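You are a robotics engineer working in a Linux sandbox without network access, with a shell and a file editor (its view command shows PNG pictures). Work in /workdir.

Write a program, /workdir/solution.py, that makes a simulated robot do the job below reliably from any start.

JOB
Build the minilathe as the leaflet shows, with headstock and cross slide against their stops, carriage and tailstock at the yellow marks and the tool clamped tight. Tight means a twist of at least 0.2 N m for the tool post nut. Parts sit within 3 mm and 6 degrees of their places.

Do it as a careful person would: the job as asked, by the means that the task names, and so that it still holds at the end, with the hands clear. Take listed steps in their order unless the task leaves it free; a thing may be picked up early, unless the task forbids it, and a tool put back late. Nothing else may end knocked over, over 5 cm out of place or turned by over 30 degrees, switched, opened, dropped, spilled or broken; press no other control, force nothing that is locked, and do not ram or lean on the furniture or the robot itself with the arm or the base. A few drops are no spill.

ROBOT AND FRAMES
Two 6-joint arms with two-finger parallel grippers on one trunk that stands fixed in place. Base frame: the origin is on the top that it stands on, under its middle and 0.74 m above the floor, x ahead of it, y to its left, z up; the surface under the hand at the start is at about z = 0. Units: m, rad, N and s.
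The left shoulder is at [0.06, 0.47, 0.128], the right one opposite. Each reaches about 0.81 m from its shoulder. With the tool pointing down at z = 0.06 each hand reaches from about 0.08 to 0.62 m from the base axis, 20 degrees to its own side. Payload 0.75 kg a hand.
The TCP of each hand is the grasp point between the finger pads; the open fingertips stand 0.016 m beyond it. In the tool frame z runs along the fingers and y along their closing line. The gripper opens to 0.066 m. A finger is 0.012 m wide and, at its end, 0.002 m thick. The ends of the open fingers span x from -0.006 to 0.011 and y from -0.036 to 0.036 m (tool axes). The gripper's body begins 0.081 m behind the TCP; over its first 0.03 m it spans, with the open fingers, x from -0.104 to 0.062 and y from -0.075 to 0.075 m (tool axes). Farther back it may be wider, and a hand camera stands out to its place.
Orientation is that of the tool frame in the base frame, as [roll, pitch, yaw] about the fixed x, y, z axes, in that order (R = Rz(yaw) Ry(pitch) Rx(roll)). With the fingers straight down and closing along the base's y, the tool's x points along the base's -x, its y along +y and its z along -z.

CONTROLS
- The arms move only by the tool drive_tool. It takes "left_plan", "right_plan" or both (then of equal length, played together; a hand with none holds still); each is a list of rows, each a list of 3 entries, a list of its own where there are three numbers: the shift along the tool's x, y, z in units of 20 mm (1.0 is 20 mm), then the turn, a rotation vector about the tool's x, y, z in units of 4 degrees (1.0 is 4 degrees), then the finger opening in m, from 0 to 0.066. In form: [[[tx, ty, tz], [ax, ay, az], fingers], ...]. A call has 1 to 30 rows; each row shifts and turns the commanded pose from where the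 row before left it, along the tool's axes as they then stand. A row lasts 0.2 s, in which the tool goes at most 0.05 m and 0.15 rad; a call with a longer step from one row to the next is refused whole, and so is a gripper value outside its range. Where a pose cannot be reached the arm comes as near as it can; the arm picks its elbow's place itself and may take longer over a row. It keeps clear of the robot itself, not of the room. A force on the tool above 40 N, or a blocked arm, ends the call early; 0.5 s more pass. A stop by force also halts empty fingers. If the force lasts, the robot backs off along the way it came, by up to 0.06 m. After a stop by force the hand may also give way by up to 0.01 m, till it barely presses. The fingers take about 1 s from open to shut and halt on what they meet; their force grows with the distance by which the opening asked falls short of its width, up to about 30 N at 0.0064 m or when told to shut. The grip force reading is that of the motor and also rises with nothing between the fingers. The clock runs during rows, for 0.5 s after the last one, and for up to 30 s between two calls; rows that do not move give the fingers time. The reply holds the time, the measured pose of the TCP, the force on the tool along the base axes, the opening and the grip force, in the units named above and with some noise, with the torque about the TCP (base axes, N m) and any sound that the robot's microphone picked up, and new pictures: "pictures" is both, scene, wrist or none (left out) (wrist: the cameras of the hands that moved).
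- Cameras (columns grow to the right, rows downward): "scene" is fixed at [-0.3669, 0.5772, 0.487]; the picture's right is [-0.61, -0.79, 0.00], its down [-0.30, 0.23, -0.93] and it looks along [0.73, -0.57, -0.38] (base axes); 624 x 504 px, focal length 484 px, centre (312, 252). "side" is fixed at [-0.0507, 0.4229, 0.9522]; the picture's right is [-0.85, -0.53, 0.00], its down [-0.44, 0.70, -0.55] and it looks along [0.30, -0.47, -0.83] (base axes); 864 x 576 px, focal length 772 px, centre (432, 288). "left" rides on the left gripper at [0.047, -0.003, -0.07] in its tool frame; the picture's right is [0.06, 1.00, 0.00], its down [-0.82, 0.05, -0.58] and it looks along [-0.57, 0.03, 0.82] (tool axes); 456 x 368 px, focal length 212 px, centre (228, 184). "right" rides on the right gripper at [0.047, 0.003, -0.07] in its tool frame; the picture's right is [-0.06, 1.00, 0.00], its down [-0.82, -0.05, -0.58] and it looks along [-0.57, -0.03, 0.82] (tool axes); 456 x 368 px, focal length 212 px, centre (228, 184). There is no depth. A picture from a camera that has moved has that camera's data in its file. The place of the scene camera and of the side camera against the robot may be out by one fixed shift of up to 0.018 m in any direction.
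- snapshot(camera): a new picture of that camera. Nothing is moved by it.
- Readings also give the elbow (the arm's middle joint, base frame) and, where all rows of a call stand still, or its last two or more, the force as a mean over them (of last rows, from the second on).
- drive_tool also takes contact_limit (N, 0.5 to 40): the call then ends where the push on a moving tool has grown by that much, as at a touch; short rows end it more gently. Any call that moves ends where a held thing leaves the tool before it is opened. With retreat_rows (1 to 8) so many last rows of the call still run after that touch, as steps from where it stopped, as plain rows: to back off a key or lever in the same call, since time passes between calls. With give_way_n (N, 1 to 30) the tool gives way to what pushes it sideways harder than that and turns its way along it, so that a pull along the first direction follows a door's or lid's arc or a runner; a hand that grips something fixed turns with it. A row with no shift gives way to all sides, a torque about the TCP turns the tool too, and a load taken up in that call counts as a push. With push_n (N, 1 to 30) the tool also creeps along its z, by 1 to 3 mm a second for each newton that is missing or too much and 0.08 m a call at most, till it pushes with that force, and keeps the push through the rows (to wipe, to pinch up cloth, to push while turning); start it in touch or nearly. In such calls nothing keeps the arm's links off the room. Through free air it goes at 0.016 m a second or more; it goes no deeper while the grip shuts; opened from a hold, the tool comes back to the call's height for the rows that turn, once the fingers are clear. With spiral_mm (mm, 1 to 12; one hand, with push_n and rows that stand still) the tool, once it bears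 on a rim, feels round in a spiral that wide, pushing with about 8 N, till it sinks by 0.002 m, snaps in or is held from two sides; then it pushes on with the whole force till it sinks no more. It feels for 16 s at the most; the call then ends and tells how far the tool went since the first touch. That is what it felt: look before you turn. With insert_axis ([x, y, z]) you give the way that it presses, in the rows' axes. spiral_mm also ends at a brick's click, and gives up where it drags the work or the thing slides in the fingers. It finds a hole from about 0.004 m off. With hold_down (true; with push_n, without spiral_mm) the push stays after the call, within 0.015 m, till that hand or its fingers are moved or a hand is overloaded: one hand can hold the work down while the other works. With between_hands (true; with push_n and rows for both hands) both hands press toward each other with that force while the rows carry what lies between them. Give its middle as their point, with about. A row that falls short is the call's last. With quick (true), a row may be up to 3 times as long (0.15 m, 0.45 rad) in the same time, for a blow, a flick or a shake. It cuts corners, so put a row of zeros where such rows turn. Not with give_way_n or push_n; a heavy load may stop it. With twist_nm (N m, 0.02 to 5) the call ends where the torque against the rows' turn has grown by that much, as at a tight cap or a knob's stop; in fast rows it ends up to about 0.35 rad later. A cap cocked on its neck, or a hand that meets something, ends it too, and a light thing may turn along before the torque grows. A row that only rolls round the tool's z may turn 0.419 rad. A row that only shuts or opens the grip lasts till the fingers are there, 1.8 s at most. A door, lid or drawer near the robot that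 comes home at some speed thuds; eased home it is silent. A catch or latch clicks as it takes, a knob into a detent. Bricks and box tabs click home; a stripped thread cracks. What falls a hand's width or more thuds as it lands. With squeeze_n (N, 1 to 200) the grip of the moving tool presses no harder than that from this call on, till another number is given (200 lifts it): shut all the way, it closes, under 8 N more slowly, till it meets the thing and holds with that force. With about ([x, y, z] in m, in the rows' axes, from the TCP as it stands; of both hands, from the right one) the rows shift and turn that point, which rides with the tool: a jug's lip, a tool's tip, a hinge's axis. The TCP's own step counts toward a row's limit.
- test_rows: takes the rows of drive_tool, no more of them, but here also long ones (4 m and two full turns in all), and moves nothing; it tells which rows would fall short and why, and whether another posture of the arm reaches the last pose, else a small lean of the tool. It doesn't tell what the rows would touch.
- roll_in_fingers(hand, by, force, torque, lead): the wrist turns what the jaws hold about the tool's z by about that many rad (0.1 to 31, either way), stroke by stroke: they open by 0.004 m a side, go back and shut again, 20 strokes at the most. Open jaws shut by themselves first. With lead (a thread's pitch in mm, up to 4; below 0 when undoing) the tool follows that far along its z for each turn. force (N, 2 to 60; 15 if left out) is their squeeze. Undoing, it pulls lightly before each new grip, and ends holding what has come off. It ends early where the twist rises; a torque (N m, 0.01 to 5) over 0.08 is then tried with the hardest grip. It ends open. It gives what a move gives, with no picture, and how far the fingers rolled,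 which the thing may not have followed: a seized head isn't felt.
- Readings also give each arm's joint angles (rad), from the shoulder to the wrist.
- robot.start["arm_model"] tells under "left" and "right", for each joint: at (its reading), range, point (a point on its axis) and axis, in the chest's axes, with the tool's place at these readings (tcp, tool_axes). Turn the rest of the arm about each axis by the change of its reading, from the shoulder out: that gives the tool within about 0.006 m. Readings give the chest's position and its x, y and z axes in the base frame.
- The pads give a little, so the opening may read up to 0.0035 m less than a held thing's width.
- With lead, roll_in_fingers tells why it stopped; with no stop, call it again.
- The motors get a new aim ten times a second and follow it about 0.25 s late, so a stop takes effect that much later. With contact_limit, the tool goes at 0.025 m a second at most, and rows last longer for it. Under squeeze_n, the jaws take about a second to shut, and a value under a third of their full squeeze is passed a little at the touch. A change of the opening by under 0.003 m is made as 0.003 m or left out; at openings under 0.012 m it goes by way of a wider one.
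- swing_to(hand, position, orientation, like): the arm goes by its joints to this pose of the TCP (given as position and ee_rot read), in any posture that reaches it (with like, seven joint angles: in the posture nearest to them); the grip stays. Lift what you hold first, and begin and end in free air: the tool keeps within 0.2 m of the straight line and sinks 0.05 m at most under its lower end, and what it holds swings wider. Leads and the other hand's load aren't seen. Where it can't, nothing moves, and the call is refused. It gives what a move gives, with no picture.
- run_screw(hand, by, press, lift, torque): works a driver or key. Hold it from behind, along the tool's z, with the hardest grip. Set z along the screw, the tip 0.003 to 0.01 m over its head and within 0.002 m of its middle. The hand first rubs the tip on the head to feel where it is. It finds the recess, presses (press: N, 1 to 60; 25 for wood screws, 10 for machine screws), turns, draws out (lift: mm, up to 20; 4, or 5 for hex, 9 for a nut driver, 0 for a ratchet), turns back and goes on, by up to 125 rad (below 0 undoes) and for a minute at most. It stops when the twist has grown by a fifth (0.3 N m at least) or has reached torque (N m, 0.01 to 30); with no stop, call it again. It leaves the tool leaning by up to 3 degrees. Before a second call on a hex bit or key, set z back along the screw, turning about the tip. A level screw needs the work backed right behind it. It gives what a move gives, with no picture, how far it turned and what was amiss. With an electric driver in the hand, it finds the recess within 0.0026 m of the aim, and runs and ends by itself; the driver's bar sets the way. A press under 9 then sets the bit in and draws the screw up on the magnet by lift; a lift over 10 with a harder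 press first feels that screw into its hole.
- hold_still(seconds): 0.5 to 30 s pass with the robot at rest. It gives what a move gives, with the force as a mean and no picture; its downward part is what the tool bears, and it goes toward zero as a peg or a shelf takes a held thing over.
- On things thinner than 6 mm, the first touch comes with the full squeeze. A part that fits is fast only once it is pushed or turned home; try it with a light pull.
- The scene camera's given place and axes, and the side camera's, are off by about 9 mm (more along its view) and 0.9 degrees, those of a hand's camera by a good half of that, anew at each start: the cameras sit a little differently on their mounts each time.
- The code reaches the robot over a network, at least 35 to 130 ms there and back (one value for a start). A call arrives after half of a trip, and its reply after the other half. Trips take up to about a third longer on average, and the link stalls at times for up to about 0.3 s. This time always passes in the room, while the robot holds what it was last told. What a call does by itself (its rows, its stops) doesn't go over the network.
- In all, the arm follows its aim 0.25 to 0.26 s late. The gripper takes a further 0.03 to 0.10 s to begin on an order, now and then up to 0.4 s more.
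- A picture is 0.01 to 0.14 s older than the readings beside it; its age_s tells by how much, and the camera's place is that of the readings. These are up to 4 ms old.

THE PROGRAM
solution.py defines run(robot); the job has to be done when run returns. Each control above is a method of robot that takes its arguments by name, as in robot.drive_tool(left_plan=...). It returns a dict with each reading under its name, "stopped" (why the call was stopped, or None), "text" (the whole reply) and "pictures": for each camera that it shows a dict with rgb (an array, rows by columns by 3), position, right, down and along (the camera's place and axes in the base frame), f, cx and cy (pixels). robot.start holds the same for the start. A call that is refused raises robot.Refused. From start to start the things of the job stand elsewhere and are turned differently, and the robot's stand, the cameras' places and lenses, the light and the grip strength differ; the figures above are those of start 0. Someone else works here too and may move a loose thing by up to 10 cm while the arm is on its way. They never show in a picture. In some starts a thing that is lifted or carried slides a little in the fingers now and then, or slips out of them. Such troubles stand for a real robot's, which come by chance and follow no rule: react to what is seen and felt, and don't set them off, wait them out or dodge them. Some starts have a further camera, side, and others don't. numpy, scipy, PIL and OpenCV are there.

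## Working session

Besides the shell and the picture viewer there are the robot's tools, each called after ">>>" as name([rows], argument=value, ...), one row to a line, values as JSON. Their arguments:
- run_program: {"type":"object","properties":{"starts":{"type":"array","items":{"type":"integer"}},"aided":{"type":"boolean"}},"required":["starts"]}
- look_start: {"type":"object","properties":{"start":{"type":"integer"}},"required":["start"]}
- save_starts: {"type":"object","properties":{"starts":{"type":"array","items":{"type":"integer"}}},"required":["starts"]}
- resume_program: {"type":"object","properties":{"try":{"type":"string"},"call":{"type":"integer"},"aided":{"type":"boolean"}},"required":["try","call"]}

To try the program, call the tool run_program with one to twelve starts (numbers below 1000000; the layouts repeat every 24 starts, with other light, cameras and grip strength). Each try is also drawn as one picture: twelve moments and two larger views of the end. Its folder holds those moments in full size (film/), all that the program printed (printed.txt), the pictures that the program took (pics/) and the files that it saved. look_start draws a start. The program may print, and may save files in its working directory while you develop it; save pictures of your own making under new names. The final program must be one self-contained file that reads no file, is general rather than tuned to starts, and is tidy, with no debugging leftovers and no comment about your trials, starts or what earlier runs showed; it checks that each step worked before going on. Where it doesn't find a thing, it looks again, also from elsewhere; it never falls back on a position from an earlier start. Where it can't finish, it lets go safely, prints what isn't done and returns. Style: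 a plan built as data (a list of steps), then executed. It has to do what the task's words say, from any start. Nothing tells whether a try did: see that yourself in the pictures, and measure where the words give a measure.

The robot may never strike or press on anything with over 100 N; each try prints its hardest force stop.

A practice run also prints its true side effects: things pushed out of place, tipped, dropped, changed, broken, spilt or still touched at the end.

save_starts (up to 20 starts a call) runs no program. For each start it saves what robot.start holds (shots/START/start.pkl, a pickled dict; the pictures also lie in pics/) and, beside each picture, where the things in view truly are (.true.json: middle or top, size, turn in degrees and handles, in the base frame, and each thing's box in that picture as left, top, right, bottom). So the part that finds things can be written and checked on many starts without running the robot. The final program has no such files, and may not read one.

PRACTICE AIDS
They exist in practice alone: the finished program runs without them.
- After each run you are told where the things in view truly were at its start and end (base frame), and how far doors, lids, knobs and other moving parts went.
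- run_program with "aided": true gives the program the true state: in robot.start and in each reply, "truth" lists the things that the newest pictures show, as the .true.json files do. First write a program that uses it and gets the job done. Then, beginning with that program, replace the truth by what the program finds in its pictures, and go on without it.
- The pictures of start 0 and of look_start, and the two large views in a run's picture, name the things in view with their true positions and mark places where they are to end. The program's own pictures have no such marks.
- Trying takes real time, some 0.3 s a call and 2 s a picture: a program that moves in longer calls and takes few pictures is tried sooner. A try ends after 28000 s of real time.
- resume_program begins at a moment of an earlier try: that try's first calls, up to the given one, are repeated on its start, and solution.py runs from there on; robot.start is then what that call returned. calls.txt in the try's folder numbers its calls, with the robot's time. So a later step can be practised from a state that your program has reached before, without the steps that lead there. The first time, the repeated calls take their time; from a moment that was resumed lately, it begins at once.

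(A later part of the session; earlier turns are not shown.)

```bash
cd /workdir; cat src/f_find.py; cat t31.py; cat t55.py
```

```text
from src.e_calib import *  # dev


# ---------------------------------------------------------------- finding shapes by their colours

LOOK_LOW, LOOK_STEP, LOOK_LEVELS = np.array([-3.2, -4, -4.4]), 0.16, (29, 56, 52)
OUTSIDE = len(MATERIALS)
PATTERNED = MATERIAL["unknown"], MATERIAL["paper"], MATERIAL["label"]
LEAST_EVIDENCE, FAIR_SUPPORT, CLEAR_SUPPORT, TELLTALE = 60, 0.55, 0.72, 9
LOOK_ALIKE = ("headstock", "tailstock", "motor")
RANDOM = np.random.default_rng(0)


def look_table():
    """Log likelihood of each kind of pixel under each material, and lastly under the best of the parts' materials."""
    looks = np.moveaxis(np.indices(LOOK_LEVELS), 0, -1).reshape(-1, 3) * LOOK_STEP + LOOK_LOW
    rows = [np.add.outer(np.log([1 - busy, busy]),
                         -np.log(spread).sum() - 3 * np.log1p((((looks - mean) / spread) ** 2).sum(1) / 3)).ravel()
            for _, mean, spread, busy in MATERIALS.values()]
    return np.maximum(np.array(rows + [np.max(rows[MATERIAL["metal"]:], 0)], np.float32), -4)


LOOKS = look_table()


def pixel_kinds(picture):
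    """For each pixel, its column in LOOKS."""
    light = np.log(cv2.GaussianBlur(picture.rgb / picture.arm.white, (0, 0), 0.65) + 0.04)
    red, green, blue = cv2.split(light)
    grey = (red + green + blue) / 3
    looks = (grey, np.arcsinh(10 * (red - green)), np.arcsinh(10 * (blue - green)))
    levels = [np.rint((look - low) / LOOK_STEP).astype(np.int32) for look, low in zip(looks, LOOK_LOW)]
    soft = cv2.GaussianBlur(light, (0, 0), 0.5)
    slope = np.sqrt((cv2.Sobel(soft, -1, 1, 0) ** 2 + cv2.Sobel(soft, -1, 0, 1) ** 2).mean(2)) / 8
    smooth = slope < 0.016 + 0.004 * np.exp(-grey)
    _, areas, stats, _ = cv2.connectedComponentsWithStats(smooth.astype(np.uint8), connectivity=4)
    large = (stats[:, 4] > (55 * picture.f / picture.T[2, 3]) ** 2)[areas] & smooth
    busy = cv2.dilate(large.astype(np.uint8), np.ones((3, 3))) == 0
    return np.ravel_multi_index([busy, *levels], (2, *LOOK_LEVELS), mode="clip").astype(np.int32)


def even_points(count):
    """Points in the unit square of which any first few are evenly spread."""
    return (0.5 + np.outer(np.arange(count), (0.7548776662, 0.5698402910))) % 1


def sphere_points(count):
    height, angle = 1 - (2 * np.arange(count) + 1) / count, np.arange(count) * 2.399963
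    return np.c_[np.sqrt(1 - height ** 2)[:, None] * np.c_[np.cos(angle), np.sin(angle)], height]


VIEWS = sphere_points(120)


@cache
def templates(shape, count=256):
    """For each of VIEWS: points spread over what is seen of a shape and round it, their materials, and their area."""
    rim, distance = np.clip(0.3 * shape.radius, 5, 16), 300 + 3 * shape.radius
    points, materials, areas = [], [], []
    for view in VIEWS:
        axes = np.linalg.svd(view[None])[2][1:]
        flat = (shape.corners - shape.centre) @ axes.T
        low, size = 1.1 * flat.min(0) - rim, 1.1 * np.ptp(flat, axis=0) + 2 * rim
        places = low + size * even_points(2 * count)
        eye, rays = shape.centre + distance * view, unit(places @ axes - distance * view)
        reach, _, material = shape.cast(eye, rays)
        hit = np.isfinite(reach)
        if not hit.any():
            reach[0], hit[0] = distance, True
        apart, nearest = cKDTree(places[hit]).query(places)
        used = np.flatnonzero(hit | ((apart > 0.4 * rim) & (apart < 1.2 * rim)))
        chosen = np.resize(used, count)
        points.append(eye + rays[chosen] * reach[hit][nearest[chosen], None])
        materials.append(np.where(hit, material, OUTSIDE)[chosen])
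        areas.append(size.prod() * len(used) / len(places))
    return np.array(points, np.float32), np.array(materials), np.array(areas)


@dataclass(eq=False)
class Find:
    thing: Thing
    evidence: float
    support: float

    def __lt__(self, other):
        return self.evidence < other.evidence


class Search:
    """Looks in pictures for what the known things leave unexplained."""

    def __init__(self, pictures, known):
        self.pictures, self.known = pictures, []
        self.kinds = np.array([pixel_kinds(p) for p in pictures])
        self.explained = LOOKS[[MATERIAL["table"], MATERIAL["unknown"]]].max(0)[self.kinds]
        self.depth = np.array([p.usable * np.float32(1e4) for p in pictures])
        self.cameras = np.array([p.T for p in pictures])
        self.lenses = np.array([np.r_[np.c_[p.f * np.eye(2), p.centre + 0.5], [Z]] @ inv(p.T)[:3] for p in pictures])
        for thing in known:
            self.explain(thing)

    def explain(self, thing):
        self.known.append(thing)
        for n, picture in enumerate(self.pictures):
            pixels, depth = picture.project(apply(thing.T, thing.shape.corners))
            limit = self.kinds.shape[:0:-1]
            (left, top), (right, bottom) = np.clip([pixels.min(0) - 7, pixels.max(0) + 8], 0, limit).astype(int) // 2 * 2
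            if right == left or bottom == top or depth.max() < 0:
                continue
            window = np.s_[n, top:bottom, left:right]
            grid = np.dstack(np.meshgrid(np.arange(left, right, 2), np.arange(top, bottom, 2))) + 0.5
            rays, T = picture.rays(grid.reshape(-1, 2)), inv(thing.T)
            reach, _, material = thing.shape.cast(apply(T, picture.T[:3, 3]), rays @ T[:3, :3].T)
            depth, material = (a.reshape(grid.shape[:2]).repeat(2, 0).repeat(2, 1) for a in (reach * (rays @ picture.T[:3, 2]), material))
            front = depth < self.depth[window]
            shaded = cv2.dilate(front.astype(np.uint8), np.ones((15, 15))) > 0
            table = LOOKS[MATERIAL["table"]][self.kinds[window][shaded] % np.prod(LOOK_LEVELS)]
            self.explained[window][shaded] = np.maximum(self.explained[window][shaded], table - 0.5)
            self.depth[window][front], self.explained[window][front] = depth[front], -3
            for m in np.unique(material[front]):
                near = cv2.dilate((front & (material == m)).astype(np.uint8), np.ones((5, 5))) > 0
                likelihood = 9 if m in PATTERNED else LOOKS[m][self.kinds[window][near]] + 1
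                self.explained[window][near] = np.maximum(self.explained[window][near], likelihood)

    def gains(self, view, image, materials):
        """By how much materials at points, given as homogeneous pixels, would explain a picture better; and if it shows them."""
        height, width = self.kinds.shape[1:]
        depth = np.maximum(image[..., 2], 1)
        at = (np.clip(image[..., 1] / depth, 0, height - 1).astype(np.int32) * width
              + np.clip(image[..., 0] / depth, 0, width - 1).astype(np.int32))
        shown = (depth < self.depth[view].take(at) + 8) & (depth > 20)
        gain = LOOKS.take(materials * LOOKS.shape[1] + self.kinds[view].take(at)) - self.explained[view].take(at)
        return np.clip(gain, -2.5, 2.5) * shown, shown

    def views_of(self, spot, count):
        """The numbers of the pictures that show a spot best."""
        around = np.c_[spot + 25 * VIEWS[::10], np.ones(12)]
        worth = [self.gains(n, around @ lens.T, 0)[1].mean() ** 2 / max(lens[2] @ np.r_[spot, 1], 1) for n, lens in enumerate(self.lenses)]
        return [n for n in np.argsort(worth)[::-1][:count] if worth[n] > 0]

    def score(self, shape, poses, views, count=64):
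        """How much better a shape at each of the poses would explain the pictures, in pixels."""
        points, materials, areas = templates(shape)
        total, centres = np.zeros(len(poses)), apply(poses, shape.centre)
        for view in views:
            toward = ((self.cameras[view, :3, 3] - centres)[:, None] @ poses[:, :3, :3])[:, 0]
            side = (toward @ VIEWS.T).argmax(1)
            lens = (self.lenses[view] @ poses).astype(np.float32)
            material = materials[side, :count]
            gain = self.gains(view, points[side, :count] @ transposed(lens[..., :3]) + lens[:, None, :, 3], material)[0]
            gain = np.where(material == OUTSIDE, -0.6 * np.maximum(gain, 0), gain)
            total += gain.mean(1) * areas[side] * (self.pictures[view].f / norm(toward)) ** 2
        return total

    def climb(self, shape, poses, views, spread, kept=8, rounds=12, brood=20):
        """Improves the best few different poses by trial and error. Returns them, best first, and their scores."""
        def rate(trials, count):
            lowest = (trials[:, 2, :3] @ shape.corners[::3].T).min(1) + trials[:, 2, 3]
            score = self.score(shape, trials, views, count)
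            return score - np.abs(score) * (np.maximum(-2 - lowest, 0) + np.maximum(lowest - 26, 0)) / 20

        poses = distinct(shape, poses[np.argsort(-rate(poses, 32))[:40 * kept]], kept) @ pose(shape.centre)
        weights = np.log(brood / 4 + 0.5) - np.log(np.arange(1, brood // 4 + 1))
        for size in np.geomspace(1, 0.15, rounds):
            steps = RANDOM.normal(size=(len(poses), brood // 2, 6)) * spread * size
            steps = np.concatenate([steps, -steps], 1)
            scores = rate(nudge(poses[:, None], steps).reshape(-1, 4, 4) @ pose(-shape.centre), 64).reshape(-1, brood)
            best = np.take_along_axis(steps, np.argsort(-scores)[:, :len(weights), None], 1)
            poses = nudge(poses, weights @ best / weights.sum())
        poses = poses @ pose(-shape.centre)
        scores = rate(poses, 256)
        return poses[np.argsort(-scores)], np.sort(scores)[::-1]

    def spots(self, low, high, count):
        """The places between two corners where the pictures agree that something unexplained lies."""
        grid = np.stack(np.meshgrid(np.arange(low[0], high[0], 5), np.arange(low[1], high[1], 5), (7, 19, 33), [1]), -1)[..., 0, :]
        total, seen = np.sum([self.gains(n, (grid @ lens.T).astype(np.float32), OUTSIDE) for n, lens in enumerate(self.lenses)], 0)
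        heat = cv2.GaussianBlur((total - 2.5) / (seen + 1), (0, 0), 1.2)
        top = heat.max(2)
        rows, columns = np.nonzero((top == cv2.dilate(top, np.ones((9, 9)))) & (top > -1.6))
        best = np.argsort(-top[rows, columns])[:count]
        rows, columns = rows[best], columns[best]
        return grid[rows, columns, heat[rows, columns].argmax(1), :3].astype(float)

    def polish(self, name, T, views, widths=(2, 1.2, 0.8), spread=six(5, 10)):
        """A thing fitted to its edges from a rough pose, with the evidence for it."""
        shape = SHAPES[name]
        thing = Thing(name, shape, T)
        near = [t for t in self.known if t.shape.distance(apply(inv(t.T), [thing.middle])) < shape.radius + 60]
        found = fit(thing, [self.pictures[n] for n in views], near, widths, np.diag(spread))
        length, borne = np.sum([(e.length, e.length * e.support()) for e in found] + [(5, 0)], 0)
        evidence = self.score(shape, thing.T[None], views, 256)[0] / 10 + 3 * (borne - 0.45 * length)
        doubt = 0.04 * np.clip(np.abs(clearance(near, apply(thing.T, shape.corners)).min()) - 2, 0, 10) + 0.03 * (thing.T[2, 2] < 0.8)
        return Find(thing, evidence - abs(evidence) * doubt, borne / length)


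def distinct(shape, poses, count, apart=0.35):
    """The first few poses that differ from one another."""
    probes = apply(poses, shape.centre + shape.radius * np.array([Z, -Z] if shape.round else [X, Y, Z, -X, -Y, -Z]))
    chosen, free = [], np.ones(len(poses), bool)
    while free.any() and len(chosen) < count:
        chosen.append(free.argmax())
        free &= norm(probes - probes[chosen[-1]]).mean(1) > apart * shape.radius
    return poses[chosen]


def level_poses(xs, ys, yaws):
    return np.array([shift(x, y) for x, y in product(xs, ys)])[:, None] @ turn(Z, yaws)


def find_room(search):
    """Places the room by where the table's colour gives way to the walls', ahead and to the right."""
    def wall(points):
        points = np.insert(points, [2, 2], (0, 1), -1)
        gains = sum(search.gains(n, points @ lens.T, MATERIAL["wall"])[0] for n, lens in enumerate(search.lenses))
        return np.cumsum(gains.sum(1)).argmin()

    out, along = np.arange(500, 850, 2.0), np.linspace(200, 560, 60)
    grid = np.stack(np.meshgrid(out, along, indexing="ij"), -1)
    return Thing("room", ROOM, shift(out[wall(grid * (1, -1))], -out[wall(grid[..., ::-1] * (1, -1))]))


def find_fixture(search, name, xs, ys, yaw):
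    """Finds something large that stands level, within ranges of place and turn."""
    shape, views = SHAPES[name], range(len(search.pictures))
    poses = level_poses(np.arange(*xs, 20), np.arange(*ys, 20), np.arange(-yaw, yaw + 1, min(yaw, 12))).reshape(-1, 4, 4)
    best = search.climb(shape, poses, views, six((10, 10, 0), (0, 0, min(yaw / 3, 5))), kept=3)[0][0]
    trials = [best @ twin for twin in (shift(), turn(Z, 180) if yaw == 180 else shift(0, 25), shift(0, -25))]
    return max(search.polish(name, T, views, (8, 5, 3, 1.5), six((20, 20, 0.01), (0.01, 0.01, 3))) for T in trials)


SIDE_UP = [turn(X, degrees) for degrees in (0, 90, 180, 270)] + [turn(Y, 90), turn(Y, -90)]
BOX_TURNS = np.array([turn(Z, degrees) @ up for up in SIDE_UP for degrees in (0, 90, 180, 270)])


def resting_poses(shape, spot, ground, count=600):
    """Poses in which a part might lie at a spot: upright, on any other side, or propped up."""
    sides = BOX_TURNS[RANDOM.integers(24, size=count) % RANDOM.choice((4, 24), count)]
    lean = RANDOM.normal(size=(count, 3)) * RANDOM.choice((0, 16 * DEG), (count, 1))
    poses = pose(R=rot(lean)) @ turn(Z, RANDOM.uniform(0, 90, count)) @ sides @ pose(-shape.centre)
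    lowest = apply(poses, shape.corners[::3])[..., 2].min(1)
    aside = RANDOM.normal(size=(count, 2)) * shape.radius / 2.5 * RANDOM.random((count, 1))
    return moved(poses, np.c_[spot[:2] + aside, ground + RANDOM.uniform(-1, 8, count) - lowest])


def improve(search, name, body, views, rounds=4):
    """The likeliest pose of a part whose body fills about the same room as at a given pose, whichever way round."""
    shape, best = SHAPES[name], Find(None, -np.inf, 0)
    for attempt in range(rounds):
        twins = body @ BOX_TURNS @ pose(-shape.body)
        trials = list(distinct(shape, twins[np.argsort(-search.score(shape, twins, views, 128))], 8))
        if attempt:
            shaken = stepped(body, RANDOM.normal(size=(10, 6)) * six(5, 0 if shape.round else 18)) @ pose(-shape.body)
            trials = trials[:4] + list(shaken)
        finds = sorted(search.polish(name, T, views[:4], (4, 2, 1.2)) for T in trials)
        before, best = best, max(best, *(search.polish(name, find.thing.T, views) for find in finds[-3:]))
        body = best.thing.T @ pose(shape.body)
        if best.support > CLEAR_SUPPORT or (attempt and best.evidence < 1.03 * before.evidence):
            break
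    return best


def identify(search, spot, names):
    """The parts that might lie at a spot, each in its likeliest pose."""
    views = search.views_of(spot, 8)
    ground = min(200 - cast(search.known, np.r_[spot[:2], 200], -Z[None])[0][0], 12)
    poses = {name: resting_poses(SHAPES[name], spot, ground) for name in names}
    scores = {name: search.score(SHAPES[name], poses[name][:300], views[:5], 32).max() for name in names}
    best = Find(None, -np.inf, 0)
    for attempt in range(3):
        for name in sorted(names, key=scores.get, reverse=True)[:3]:
            shape = SHAPES[name]
            trials = resting_poses(shape, spot, ground, 1500) if attempt else poses[name]
            if scores[name] >= min(0.5 * max(scores.values()), *sorted(scores.values())[-1:]):
                climbed = search.climb(shape, trials, views, six(2 + shape.radius / 8, 12))[0]
                best = max(best, *(search.polish(name, T, views, (3, 1.6, 0.9)) for T in distinct(shape, climbed, 2)))
        if best.support > CLEAR_SUPPORT or best.evidence < LEAST_EVIDENCE:
            break
    finds = rivals(search, best.thing, names, views) if best.evidence > 0 else []
    return [find for find in finds if find.evidence > LEAST_EVIDENCE]


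def rivals(search, thing, names, views):
    """The best pose of a roughly placed thing, and of each named part that looks like it."""
    finds = [improve(search, thing.name, thing.T @ pose(thing.shape.body), views)]
    for name in sorted(set(names) & set(LOOK_ALIKE) - {thing.name}) if thing.name in LOOK_ALIKE else ():
        best = max(finds).thing
        finds.append(improve(search, name, best.T @ pose(best.shape.body), views, 1 if max(finds).support > CLEAR_SUPPORT else 3))
    return finds


@cache
def twins(shape):
    """The turns about a shape's body that change few of its edges, each with the marks that it would remove and add."""
    found = []
    for twin in pose(shape.body) @ BOX_TURNS @ pose(-shape.body):
        turned = apply(twin, shape.marks)
        removed, added = (cKDTree(b).query(a)[0] > 1 for a, b in ((shape.marks, turned), (turned, shape.marks)))
        if 0.01 < added.mean() < 0.42:
            found.append((twin, removed, added))
    return found


def other_way_round(thing, pictures, others):
    """The likeliest other way round for a thing, and by how many telltale edge marks the pictures favour it."""
    def borne(T, telltale):
        trial = Thing(thing.name, thing.shape, T)
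        found = [Edges(picture, trial, [t for t in others if picture.may_show(t)] + [trial], 3, 2) for picture in pictures]
        return sum((e.match(e.now()[1], 0.7)[1] / 0.8 - 0.45 * e.trust)[telltale[e.index]].sum() for e in found)

    ways = [(thing.T @ twin, borne(thing.T @ twin, added) - borne(thing.T, removed)) for twin, removed, added in twins(thing.shape)]
    return max(ways, key=lambda way: way[1], default=(thing.T, -np.inf))


def share_out(places, names):
    """Given the finds at each of several places, gives each named part the place that makes most sense in all."""
    table = [[max((f for f in finds if f.thing.name == name), default=Find(None, 0, 0)) for finds in places] for name in names]
    rows, columns = linear_sum_assignment([[find.evidence for find in row] for row in table], maximize=True)
    return [table[row][column] for row, column in zip(rows, columns) if table[row][column].thing]


def find_parts(search, names, spots):
    """Goes through the spots till each named part has been seen clearly. Returns the finds at each place."""
    places, wanted = [], set(names)
    for spot in spots:
        if wanted and clearance([max(finds).thing for finds in places], spot[None], False) > 14:
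            finds = identify(search, spot, sorted(wanted | (set(names) & set(LOOK_ALIKE) if wanted & set(LOOK_ALIKE) else set())))
            if finds:
                places.append(finds)
                search.explain(max(finds).thing)
                seen = [find.thing.name for find in share_out(places, names) if find.support > FAIR_SUPPORT]
                wanted = {name for name in names if seen.count(name) < names.count(name)}
    return places

# offline planning of the whole job on a surveyed layout
from dv import *
from src.i_steps import *
import sys
def scene(s):
    A,P,W=pickle.load(open(f'/tmp/w{s}.pkl','rb'))
    things=[Thing(t.name,SHAPES.get(t.name,t.shape),t.T) for t in W.things]+[Thing(k,SHAPES[k],T) for k,T in pickle.load(open(f'/tmp/found{s}.pkl','rb'))]
    return A,things
def tilt(T): return np.degrees(np.arccos(-T[2,2]))
if __name__=='__main__':
  for s in map(int,sys.argv[1:]):
    A,things=scene(s);msg=f'{s}:';t0=time.time();STATS.clear()
    for st in PLAN:
        onto=[t for t in things if t.name==st.onto][0];part=min((t for t in things if t.name==st.part and not t.carrier),key=lambda t:t.middle[1]);oth=[t for t in things if t is not part];msg+=f' {st.part[:4]}[';start=None
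        for k in range(5):
            src=[Place(from_above(part.T@S),PICK_GAP) for S in symmetries(part.name)] if start is None else [Place(part.T[None],PICK_GAP,0,'slot')]
            tg=seat_places(st,onto,start)
            if k==0:
                near=[(room([t],apply(tg[0].path,part_skin(part.shape)),table=False).min(),t.name) for t in oth if t.name in PINCHES and not t.carrier];b=[n for d,n in near if d<4]
                if b: msg+=f'BLOCK{b}'
            m=plan_move(A,part,src,tg,oth)
            if m is None: msg+='FAIL';break
            msg+=f'{m.arm.name[0].upper()}{tilt(m.source.path[-1]@m.grip.T):.0f}>{tilt(m.target.path[-1]@m.grip.T):.0f}'+(f'c{m.cost:.0f}' if m.cost>9 else '')+' '
            part.local=m.target.path[-1]
            if m.target.kind!='rest':
                start=norm(part.middle-apply(onto.T@st.seat,part.shape.centre))
                if start<1: break
        part.carrier=onto;part.local=st.seat;msg=msg.rstrip()+']'
    print(msg,f'{time.time()-t0:.0f}s',sum(STATS),max(STATS),flush=True)
# compare explored worlds with the truth
import sys,glob,json,re
from lv import *
NAMES={'lathe bed':'bed','headstock':'headstock','motor unit':'motor','carriage':'carriage','cross slide':'slide','tool post':'post','clamp ring':'ring','tailstock':'tailstock','end stop':'stop','turning tool':'tool','tail centre':'centre','gear guard':'guard','spindle gear':'gear','lathe chuck':'chuck','handwheel':'wheel'}
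def truth(s):
    T={}
    for f in glob.glob(f'/workdir/shots/{s%24}/pics/*.true.json'):
        for t in json.load(open(f))['things']:
            if t['name'] in NAMES: T[t['name'],round(t['centre'][1],2)]=(NAMES[t['name']],np.array(t['centre'])*1000,t['yaw'],t['tilt'])
    return list(T.values())
def first_ck(run): return min(glob.glob(f'runs/{run}/ck*.pkl'),key=lambda f:int(re.search(r'ck(\d+)',f)[1]))
def load_ck(f):
    class U(pickle.Unpickler):
        def persistent_load(self,k): return SHAPES[k] if k in SHAPES else globals()[k.replace('class ','')]
    return U(open(f,'rb')).load()
if __name__=='__main__':
  for d in sorted(glob.glob(f'runs/{sys.argv[1]}_*'),key=lambda s:int(s.split('start')[1])):
    run=d[5:]; s=int(run.split('start')[1]); W=load_ck(first_ck(run))['world']; msg=f'{s}:'
    for n,c,yaw,tilt in truth(s):
        t=min((t for t in W.things if t.name==n),key=lambda t:norm(t.middle-c),default=None)
        if t is None: msg+=f' {n}:NONE'; continue
        tl=np.degrees(np.arccos(np.clip(t.T[2,2],-1,1))); yw=(np.degrees(np.arctan2(t.T[1,0],t.T[0,0]))-yaw+180)%360-180; dd=norm(t.middle-c)
        rnd=n in('chuck','gear','wheel','centre','ring','tool','guard')
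        if dd>11 or (abs(tl-tilt)>4 and not rnd) or (not rnd and abs(t.T[2,0])<0.8 and abs(yw)>6 and not(n=='stop' and abs(yw)>174)): msg+=f' {n}(d{dd:.0f} y{yw:.0f} t{tl:.0f}/{tilt})'
    if not any(t.name=='nut' for t in W.things): msg+=' nut:NONE'
    print(msg)
```

```bash
cd /workdir; cat src/d_arm.py; cat src/c_vis.py
```

```text
from src.a_geo import *  # dev


# ---------------------------------------------------------------- one arm

UPPER_ARM, FOREARM, WRIST_TO_TCP = np.array([59.55, 0, 300]), 300.0, 200.0
# The part of each joint's range that is used: elbow up, and clear of the stretched elbow and wrist.
JOINT_LOW = np.array([-75, -75, 24, -135, 8, -173]) * DEG
JOINT_HIGH = np.array([75, 68, 165, 135, 124, 173]) * DEG
OUTWARD_WAIST = 63 * DEG
FLANGE = turn(Y, 90)[:3, :3]
OPEN = 66.0
FINGERTIP = np.array([3.0, 0, 16])
# How far an aim has to lead each joint to overcome its friction; how that grows, and how the joint sags, per N m of the
# arm's own weight; and how far the joint gives per N mm of load.
DEAD_BAND = np.array([0.14, 0.19, 0.33, 0.07, 0.07, 0.2]) * DEG
BAND_GROWTH = np.array([0, 0.082, 0, 0, 0, 0]) * DEG
SAG = np.array([0, 0.14, 0.16, 0.7, 0.5, 0]) * DEG
GIVE = DEG / np.array([1800, 4500, 4300, 440, 700, 200])
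# Spread of an arm's errors: joint zeros, camera mount, place and lean of the foot, flex under its own weight, and a
# rest in each joint that changes with the posture.
POSTURE_SPREAD = np.array([0.05, 0.05, 0.05, 0.1, 0.1, 0.1]) * DEG
CALIBRATION_SPREAD = np.r_[np.array([1, 0.4, 0.4, 2.5, 2.5, 2.5]) * DEG, six((0.4, 0.3, 0.7), 0.4), six((4, 4, 1.5), 0.3)[:5],
                           np.full(3, 0.15 * DEG), POSTURE_SPREAD]


class Arm:
    """Kinematics, calibration and present state of one arm. Joint angles are as the right arm counts them."""

    def __init__(self, name, start):
        self.name = name
        self.side = side = 1 if name == "left" else -1
        self.shoulder = (np.array(start["arm_model"][name]["point"][1]) + start["chest position"]) * 1000
        self.signs = np.array([-side, 1, 1, -side, 1, -side])
        along = unit(np.array([-0.573, 0.034 * side, 0.819]))
        right = unit(np.cross([-0.817, 0.049 * side, -0.574], along))
        self.mount = pose((47.3, -2.8 * side, -70), np.c_[right, np.cross(along, right), along])
        self.calibration = np.zeros(len(CALIBRATION_SPREAD))
        self.read(start)
        self.aim, self.trim, self.anchored, self.fingers, self.load = self.q, np.zeros(6), False, OPEN, 0
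        self.parked = self.station(0, 300, 0, 0, 480)

    def frames(self, q):
        """Tool pose as the motors tell it, with a point on each joint's axis and the axes."""
        R = rot(q[..., None] * np.array([Z, Y, Y, X, Y, X]) - np.outer(np.arange(6) == 2, Y * np.pi / 2))
        for joint in range(1, 6):
            R[..., joint, :, :] = R[..., joint - 1, :, :] @ R[..., joint, :, :]
        elbow = self.shoulder + R[..., 1, :, :] @ UPPER_ARM
        wrist = elbow + R[..., 2, :, 0] * FOREARM
        points = np.stack(np.broadcast_arrays(self.shoulder, self.shoulder, elbow, wrist, wrist, wrist), -2)
        axes = transposed(R)[..., np.arange(6), (2, 1, 1, 0, 1, 0), :]
        return pose(wrist + WRIST_TO_TCP * R[..., 5, :, 0], R[..., 5, :, :] @ FLANGE), points, axes

    def jacobian(self, q, about=(0, 0, 0)):
        """How a point given in the tool's frame shifts, and the tool turns, with each joint."""
        T, points, axes = self.frames(q)
        return transposed(np.concatenate([np.cross(axes, apply(T, about)[..., None, :] - points), axes], -1))

    def weight_torque(self, q):
        """Torque of the arm's own weight on each joint, N m."""
        T, points, axes = self.frames(q)
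        shoulder, elbow, wrist = np.moveaxis(points[..., 1:4, :], -2, 0)
        centres = np.stack([0.3 * shoulder + 0.7 * elbow, (elbow + wrist) / 2, apply(T, (-10, 0, -110))], -2)
        levers = (centres[..., None, :, :] - points[..., None, :]) / 1000
        torques = 7.7 * (levers[..., 0] * axes[..., 1:2] - levers[..., 1] * axes[..., :1])
        return (torques * (np.arange(6)[:, None] <= (1, 2, 5))).sum(-1)

    def errors(self, q, calibration):
        """What has to be added to the joint readings, and the pose that takes the told foot to the true one."""
        c, zero = calibration, 0 * calibration[..., :1]
        flex = np.concatenate([zero, zero, c[..., 17:20], zero], -1) * self.weight_torque(q)
        foot = nudge(pose(self.shoulder), np.concatenate([c[..., 12:17], zero], -1)) @ pose(-self.shoulder)
        return c[..., :6] + c[..., 20:] + flex, foot

    def tool(self, q=None, calibration=None):
        """True pose of the tool."""
        q = self.q if q is None else q
        offsets, foot = self.errors(q, self.calibration if calibration is None else calibration)
        return foot @ self.frames(q + offsets)[0]

    def eye(self, calibration=None):
        """True pose of the hand camera in the tool's frame."""
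        error = (self.calibration if calibration is None else calibration)[..., 6:12]
        return nudge(pose(FINGERTIP), error) @ pose(-FINGERTIP) @ self.mount

    def camera(self, q=None, calibration=None):
        return self.tool(q, calibration) @ self.eye(calibration)

    @property
    def T(self):
        """What the hand holds is placed against its camera."""
        return self.camera()

    def solve(self, T, exact=True):
        """Joint readings at which the tool is truly at T; not a number where the arm can't get there."""
        T = inv(self.errors(self.q, self.calibration)[1]) @ T
        x, y, z = np.moveaxis(T[..., :3, 3] - WRIST_TO_TCP * T[..., :3, 2] - self.shoulder, -1, 0)
        out, upper, kink = np.hypot(x, y), norm(UPPER_ARM), np.arctan2(UPPER_ARM[0], UPPER_ARM[2])
        reach, waist = np.clip(np.hypot(out, z), 20, upper + FOREARM - 0.1), np.arctan2(y, x)
        shoulder = np.arctan2(out, z) - kink - np.arccos((upper ** 2 + reach ** 2 - FOREARM ** 2) / (2 * upper * reach))
        elbow = np.pi + kink - np.arccos((upper ** 2 + FOREARM ** 2 - reach ** 2) / (2 * upper * FOREARM))
        forearm = rot(Z * waist[..., None]) @ rot(Y * (shoulder + elbow - np.pi / 2)[..., None])
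        M = transposed(forearm) @ T[..., :3, :3] @ FLANGE.T
        q = np.stack([waist, shoulder, elbow, np.arctan2(M[..., 1, 0], -M[..., 2, 0]),
                      np.arccos(np.clip(M[..., 0, 0], -1, 1)), np.arctan2(M[..., 0, 1], M[..., 0, 2])], -1)
        q = q - self.errors(q if exact else self.q, self.calibration)[0]
        within = ((q > JOINT_LOW) & (q < JOINT_HIGH)).all(-1) & (self.side * q[..., 0] < OUTWARD_WAIST)
        return np.where(within[..., None], q, np.nan)

    def station(self, waist, reach, roll, tilt=15, height=415):
        """A posture with the wrist at a reach and height, turned toward the other arm by the waist, and the tool down."""
        return self.solve(shift(*self.shoulder[:2]) @ turn(Z, -self.side * waist) @ shift(reach, 0, height) @ turn(Z, roll)
                          @ turn(Y, 180 + tilt) @ shift(0, 0, WRIST_TO_TCP))

    def read(self, reply):
        """Takes the readings of a reply; the fine position reading sharpens the coarse joint angles."""
        name = self.name
        q = np.array(reply[name + "_joint angles"])[[0, 1, 3, 4, 5, 6]] * self.signs
        told = pose(np.array(reply[name + "_position"]) * 1000, Rotation.from_euler("xyz", reply[name + "_ee_rot"]).as_matrix())
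        weights = 1 / six(0.07, 0.06)
        J = self.jacobian(q) * weights[:, None]
        self.q = q + np.linalg.solve(J.T @ J + np.eye(6) / 0.0006 ** 2, J.T @ (gap(self.frames(q)[0], told) * weights))
        self.width, self.twist = reply[name + "_gripper_width"] * 1000, -told[:3, 2] @ reply[name + "_moment"]

    def aims(self, postures, push=(0, 0, 0), about=(0, 0, 0)):
        """The aims that take the joints through postures against their friction, pushing with a point of the tool."""
        change = np.diff(postures, axis=0, prepend=[self.q])
        lead = np.sign(change) * (np.abs(change) > 0.02 * DEG)
        loads = np.asarray(push) @ self.jacobian(postures, about)[:, :3] + self.load * self.jacobian(postures, FINGERTIP)[:, 2]
        weight = self.weight_torque(postures)
        return postures - SAG * weight - self.trim + (DEAD_BAND + BAND_GROWTH * np.abs(weight)) * lead + GIVE * loads, lead[-1]

    def rows(self, aims):
        """Rows that lead the commanded pose through joint aims, and the aim that each row ends at."""
        path = [self.aim]
        for aim in aims:
            count = excess = 1
            while excess >= 1:
                count = int(np.ceil(count * excess))
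                part = np.linspace(path[-1], aim, count + 1)
                poses = self.frames(part)[0]
                steps = gap(poses[:-1], poses[1:])
                excess = max(norm(steps[:, :3]).max() / 42, norm(steps[:, 3:]).max() / 0.14)
            path += list(part[1:])
        poses = self.frames(np.array(path))[0]
        steps = inv(poses[:-1]) @ poses[1:]
        return [[(s[:3, 3] / 20).tolist(), (rotvec(s) / (4 * DEG)).tolist(), self.fingers / 1000] for s in steps], path[1:]
from src.a_geo import *  # dev


# ---------------------------------------------------------------- fitting shapes to pictures

class Picture:
    """A camera picture with the best estimate T of the camera's pose."""

    def __init__(self, data):
        self.rgb = np.ascontiguousarray(data["rgb"], np.uint8)
        self.f, self.centre = data["f"], np.array([data["cx"], data["cy"]]) - 0.5
        axes = np.linalg.svd(np.c_[data["right"], data["down"], data["along"]])
        self.T = pose(np.array(data["position"]) * 1000, axes[0] @ axes[2])
        self.usable = np.zeros(self.rgb.shape[:2], np.uint8)
        self.usable[3:-3, 3:-3] = 1

    def project(self, points):
        """Pixels and depths of points."""
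        local = (points - self.T[:3, 3]) @ self.T[:3, :3]
        return local[..., :2] / np.maximum(local[..., 2:], 1) * self.f + self.centre, local[..., 2]

    def rays(self, pixels):
        flat = (pixels - self.centre) / self.f
        return unit(flat @ self.T[:3, :2].T + self.T[:3, 2])

    def shows(self, pixels):
        height, width = self.usable.shape
        column, row = np.clip(np.rint(pixels), 0, (width - 1, height - 1)).astype(int).T
        return self.usable[row, column].T > 0

    def may_show(self, thing):
        x, y, depth = (thing.middle - self.T[:3, 3]) @ self.T[:3, :3]
        half = self.centre / self.f
        return bool(np.all(np.abs([x, y]) - half * depth < thing.shape.radius * np.hypot(1, half)))


LOST = np.inf


@dataclass(eq=False)
class Thing:
    """A shape with its pose in the frame of whatever carries it.

    Its play holds the steps by which it may easily move. Missed counts the edge marks that pictures have lately failed
    to show; it's LOST while the pose is no more than a guess.
    """
    name: str
    shape: Shape
    local: np.ndarray
    carrier: "Thing" = None
    play: np.ndarray = None
    missed: float = 0

    @property
    def T(self):
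        return self.carrier.T @ self.local if self.carrier else self.local

    @property
    def middle(self):
        return apply(self.T, self.shape.centre)

    @property
    def chain(self):
        """The thing, the thing that carries it, and so on."""
        return [self] + (self.carrier.chain if isinstance(self.carrier, Thing) else [])


def clearance(things, points, table=True):
    """How far points are from the nearest of the things, or the table; negative inside."""
    least = points[:, 2] if table else np.full(len(points), np.inf)
    for thing in things:
        least = np.minimum(least, thing.shape.distance(apply(inv(thing.T), points)))
    return least


def cast(things, eye, rays):
    """Range, normal and material of what unit rays meet first: one of the things, or the table."""
    down = rays[:, 2] < -0.05
    reach = np.where(down, -eye[2] / np.minimum(rays[:, 2], -0.05), 1e4)
    normal, material = np.tile(Z, (len(rays), 1)), np.where(down, MATERIAL["table"], MATERIAL["unknown"])
    for thing in things:
        T = thing.T
        R, to_centre = T[:3, :3], apply(T, thing.shape.centre) - eye
        near = np.flatnonzero(to_centre @ to_centre - (rays @ to_centre) ** 2 < thing.shape.radius ** 2)
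        if near.size:
            r, n, m = thing.shape.cast((eye - T[:3, 3]) @ R, rays[near] @ R)
            hit = r < reach[near]
            reach[near[hit]], normal[near[hit]], material[near[hit]] = r[hit], n[hit] @ R.T, m[hit]
    return reach, normal, material


def colour_steps():
    """For each pair of materials, the direction in which the colour changes; zero where it may go either way."""
    colours = np.array([colour for colour, *_ in MATERIALS.values()], np.float32)
    step = colours[None] - colours[:, None]
    sure = norm(step) > 60
    for a, b in product(("metal", "unknown"), MATERIALS):
        if a == "unknown" or b not in ("black", "hole", "finger", "red", "blue"):
            sure[MATERIAL[a], MATERIAL[b]] = sure[MATERIAL[b], MATERIAL[a]] = False
    return unit(step) * sure[..., None]


COLOUR_STEPS = colour_steps()
MODEL_ERROR = 0.2


class Edges:
    """The edges that a thing should show in a picture, and how edge-like the picture is across each of them."""

    STEP = 0.5

    def __init__(self, picture, thing, scene, search, spacing=3.0):
        self.picture, self.thing = picture, thing
        shape, eye = thing.shape, picture.T[:3, 3]
        facing = (shape.normals @ apply(inv(thing.T), eye) > shape.offsets)[shape.sides]
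        index = np.flatnonzero(np.where(shape.outline_only, facing[:, 0] ^ facing[:, 1], facing.any(1)))
        points = apply(thing.T, shape.marks[index])
        pixels, depth = picture.project(points)
        along = picture.project(points + shape.pieces[index] @ thing.T[:3, :3].T)[0] - pixels
        length = norm(along) * ((depth > 20) & picture.shows(pixels))
        spaced = np.diff(np.floor(np.cumsum(length) / spacing), prepend=0) > 0
        index, points, pixels, along = index[spaced], points[spaced], pixels[spaced], unit(along[spaced])
        across = along[:, ::-1] * (-1, 1)

        rays = picture.rays(np.concatenate([pixels, pixels - 0.7 * across, pixels + 0.7 * across]))
        reach, normal, material = (np.stack(np.split(a, 3)) for a in cast(scene, eye, rays))
        hits = np.stack(np.split(rays, 3)) * reach[..., None]
        flush = ((normal[1] * normal[2]).sum(1) > 0.85) & (np.abs(((hits[1] - hits[2]) * normal[1]).sum(1)) < 0.6)
        keep = (reach[0] > norm(points - eye) - 0.7) & ~(flush & (material[1] == material[2]))
        keep &= picture.shows(pixels + 2 * across) & picture.shows(pixels - 2 * across)
        self.index, self.pixels, self.across = index[keep], pixels[keep], across[keep]
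        self.step = COLOUR_STEPS[material[1], material[2]][keep]
        self.trust = np.where(self.step.any(1), 1.0, np.where((material[1] == material[2])[keep], 0.4, 0.7))
        self.length, self.roughness = self.trust.sum(), MODEL_ERROR * picture.f / depth[spaced][keep]
        self.offsets = np.arange(-search, search + 0.1, self.STEP)
        self.strength = self.scan(along[keep]) if keep.any() else np.zeros((0, len(self.offsets)))

    def __len__(self):
        return len(self.index)

    def scan(self, along):
        """Between 0 and 1 at each offset across each edge: how much it looks like the expected edge."""
        offsets = np.arange(-3, len(self.offsets) + 3) * self.STEP + self.offsets[0]
        grid = self.pixels[:, None] + offsets[:, None] * self.across[:, None]
        colour = sum(cv2.remap(self.picture.rgb, (grid + side * along[:, None]).astype(np.float32), None,
                               cv2.INTER_LINEAR, borderMode=cv2.BORDER_REPLICATE) / np.float32(3) for side in (-1.3, 0, 1.3))
        change = (colour[:, 4:] + colour[:, 3:-1] - colour[:, 1:-3] - colour[:, :-4]) / 2
        size = np.where(self.step.any(1)[:, None], np.einsum("nkc,nc->nk", change, self.step), norm(change))
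        before, here, after = size[:, :-2], size[:, 1:-1], size[:, 2:]
        peak = (here > before) & (here >= after) & (here > 0) & self.picture.shows(grid[:, 3:-3])
        self.places = self.offsets + self.STEP * np.clip((after - before) / np.maximum(4 * here - 2 * before - 2 * after, 1e-6), -0.5, 0.5)
        contrast = here / (8 + 0.1 * colour[:, 3:-3].mean(2))
        return peak * contrast ** 2 / (1 + contrast ** 2)

    def now(self):
        """For the present poses: the points, their offsets across the edges, and the offsets' gradients."""
        picture = self.picture
        points = apply(self.thing.T, self.thing.shape.marks[self.index])
        pixels, depth = picture.project(points)
        slope = np.c_[self.across * picture.f, -((pixels - picture.centre) * self.across).sum(1)] / np.maximum(depth, 10)[:, None]
        return points, ((pixels - self.pixels) * self.across).sum(1), slope @ picture.T[:3, :3].T

    def match(self, offsets, width):
        """How far the likeliest edge lies from each offset, and how sure it is."""
        away = self.places - offsets[:, None]
        chance = self.strength * np.exp(-0.5 * away ** 2 / (width ** 2 + self.roughness[:, None] ** 2))
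        total = chance.sum(1)
        return (chance * away).sum(1) / (total + 1e-9), self.trust * total / (total + 0.25)

    def equations(self, width):
        """Points on the edges, the gradients of their offsets, how far these are off, and their weights."""
        points, offsets, slopes = self.now()
        away, weights = self.match(offsets, width)
        return points, slopes, away, weights / ((0.3 + width) ** 2 + self.roughness ** 2) / np.hypot(1, weights.sum() / 50)

    def support(self):
        """The share of the edges that the picture bears out at the present poses."""
        return self.match(self.now()[1], 0.7)[1].sum() / 0.8 / max(self.length, 1e-9)


def gradients(T, points, slopes):
    """How offsets with these slopes at these points change as a frame shifts and turns along its own axes."""
    return np.c_[slopes @ T[:3, :3], np.cross(points - T[:3, 3], slopes) @ T[:3, :3]]


def stepped(T, step):
    """T shifted and turned along its own axes."""
    return T @ pose(step[..., :3], rot(step[..., 3:]))


def fit(thing, pictures, others, widths, play):
    """Moves a thing, with those of the others that it carries, within a play onto their edges. Returns the edges."""
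    start, total, scene = thing.local, np.zeros(6), others + [thing]
    for width in widths:
        found = [Edges(p, t, scene, np.ceil(2.5 * width + 1)) for p in pictures for t in scene if thing in t.chain]
        found = [edges for edges in found if len(edges) > 3]
        for _ in range(2):
            H, b = np.eye(6), -total
            for edges in found:
                points, slopes, away, weights = edges.equations(width)
                J = gradients(thing.T, points, slopes) @ play
                H, b = H + J.T * weights @ J, b + J.T @ (weights * away)
            total += np.linalg.solve(H, b)
            thing.local = stepped(start, play @ total)
    return found
```

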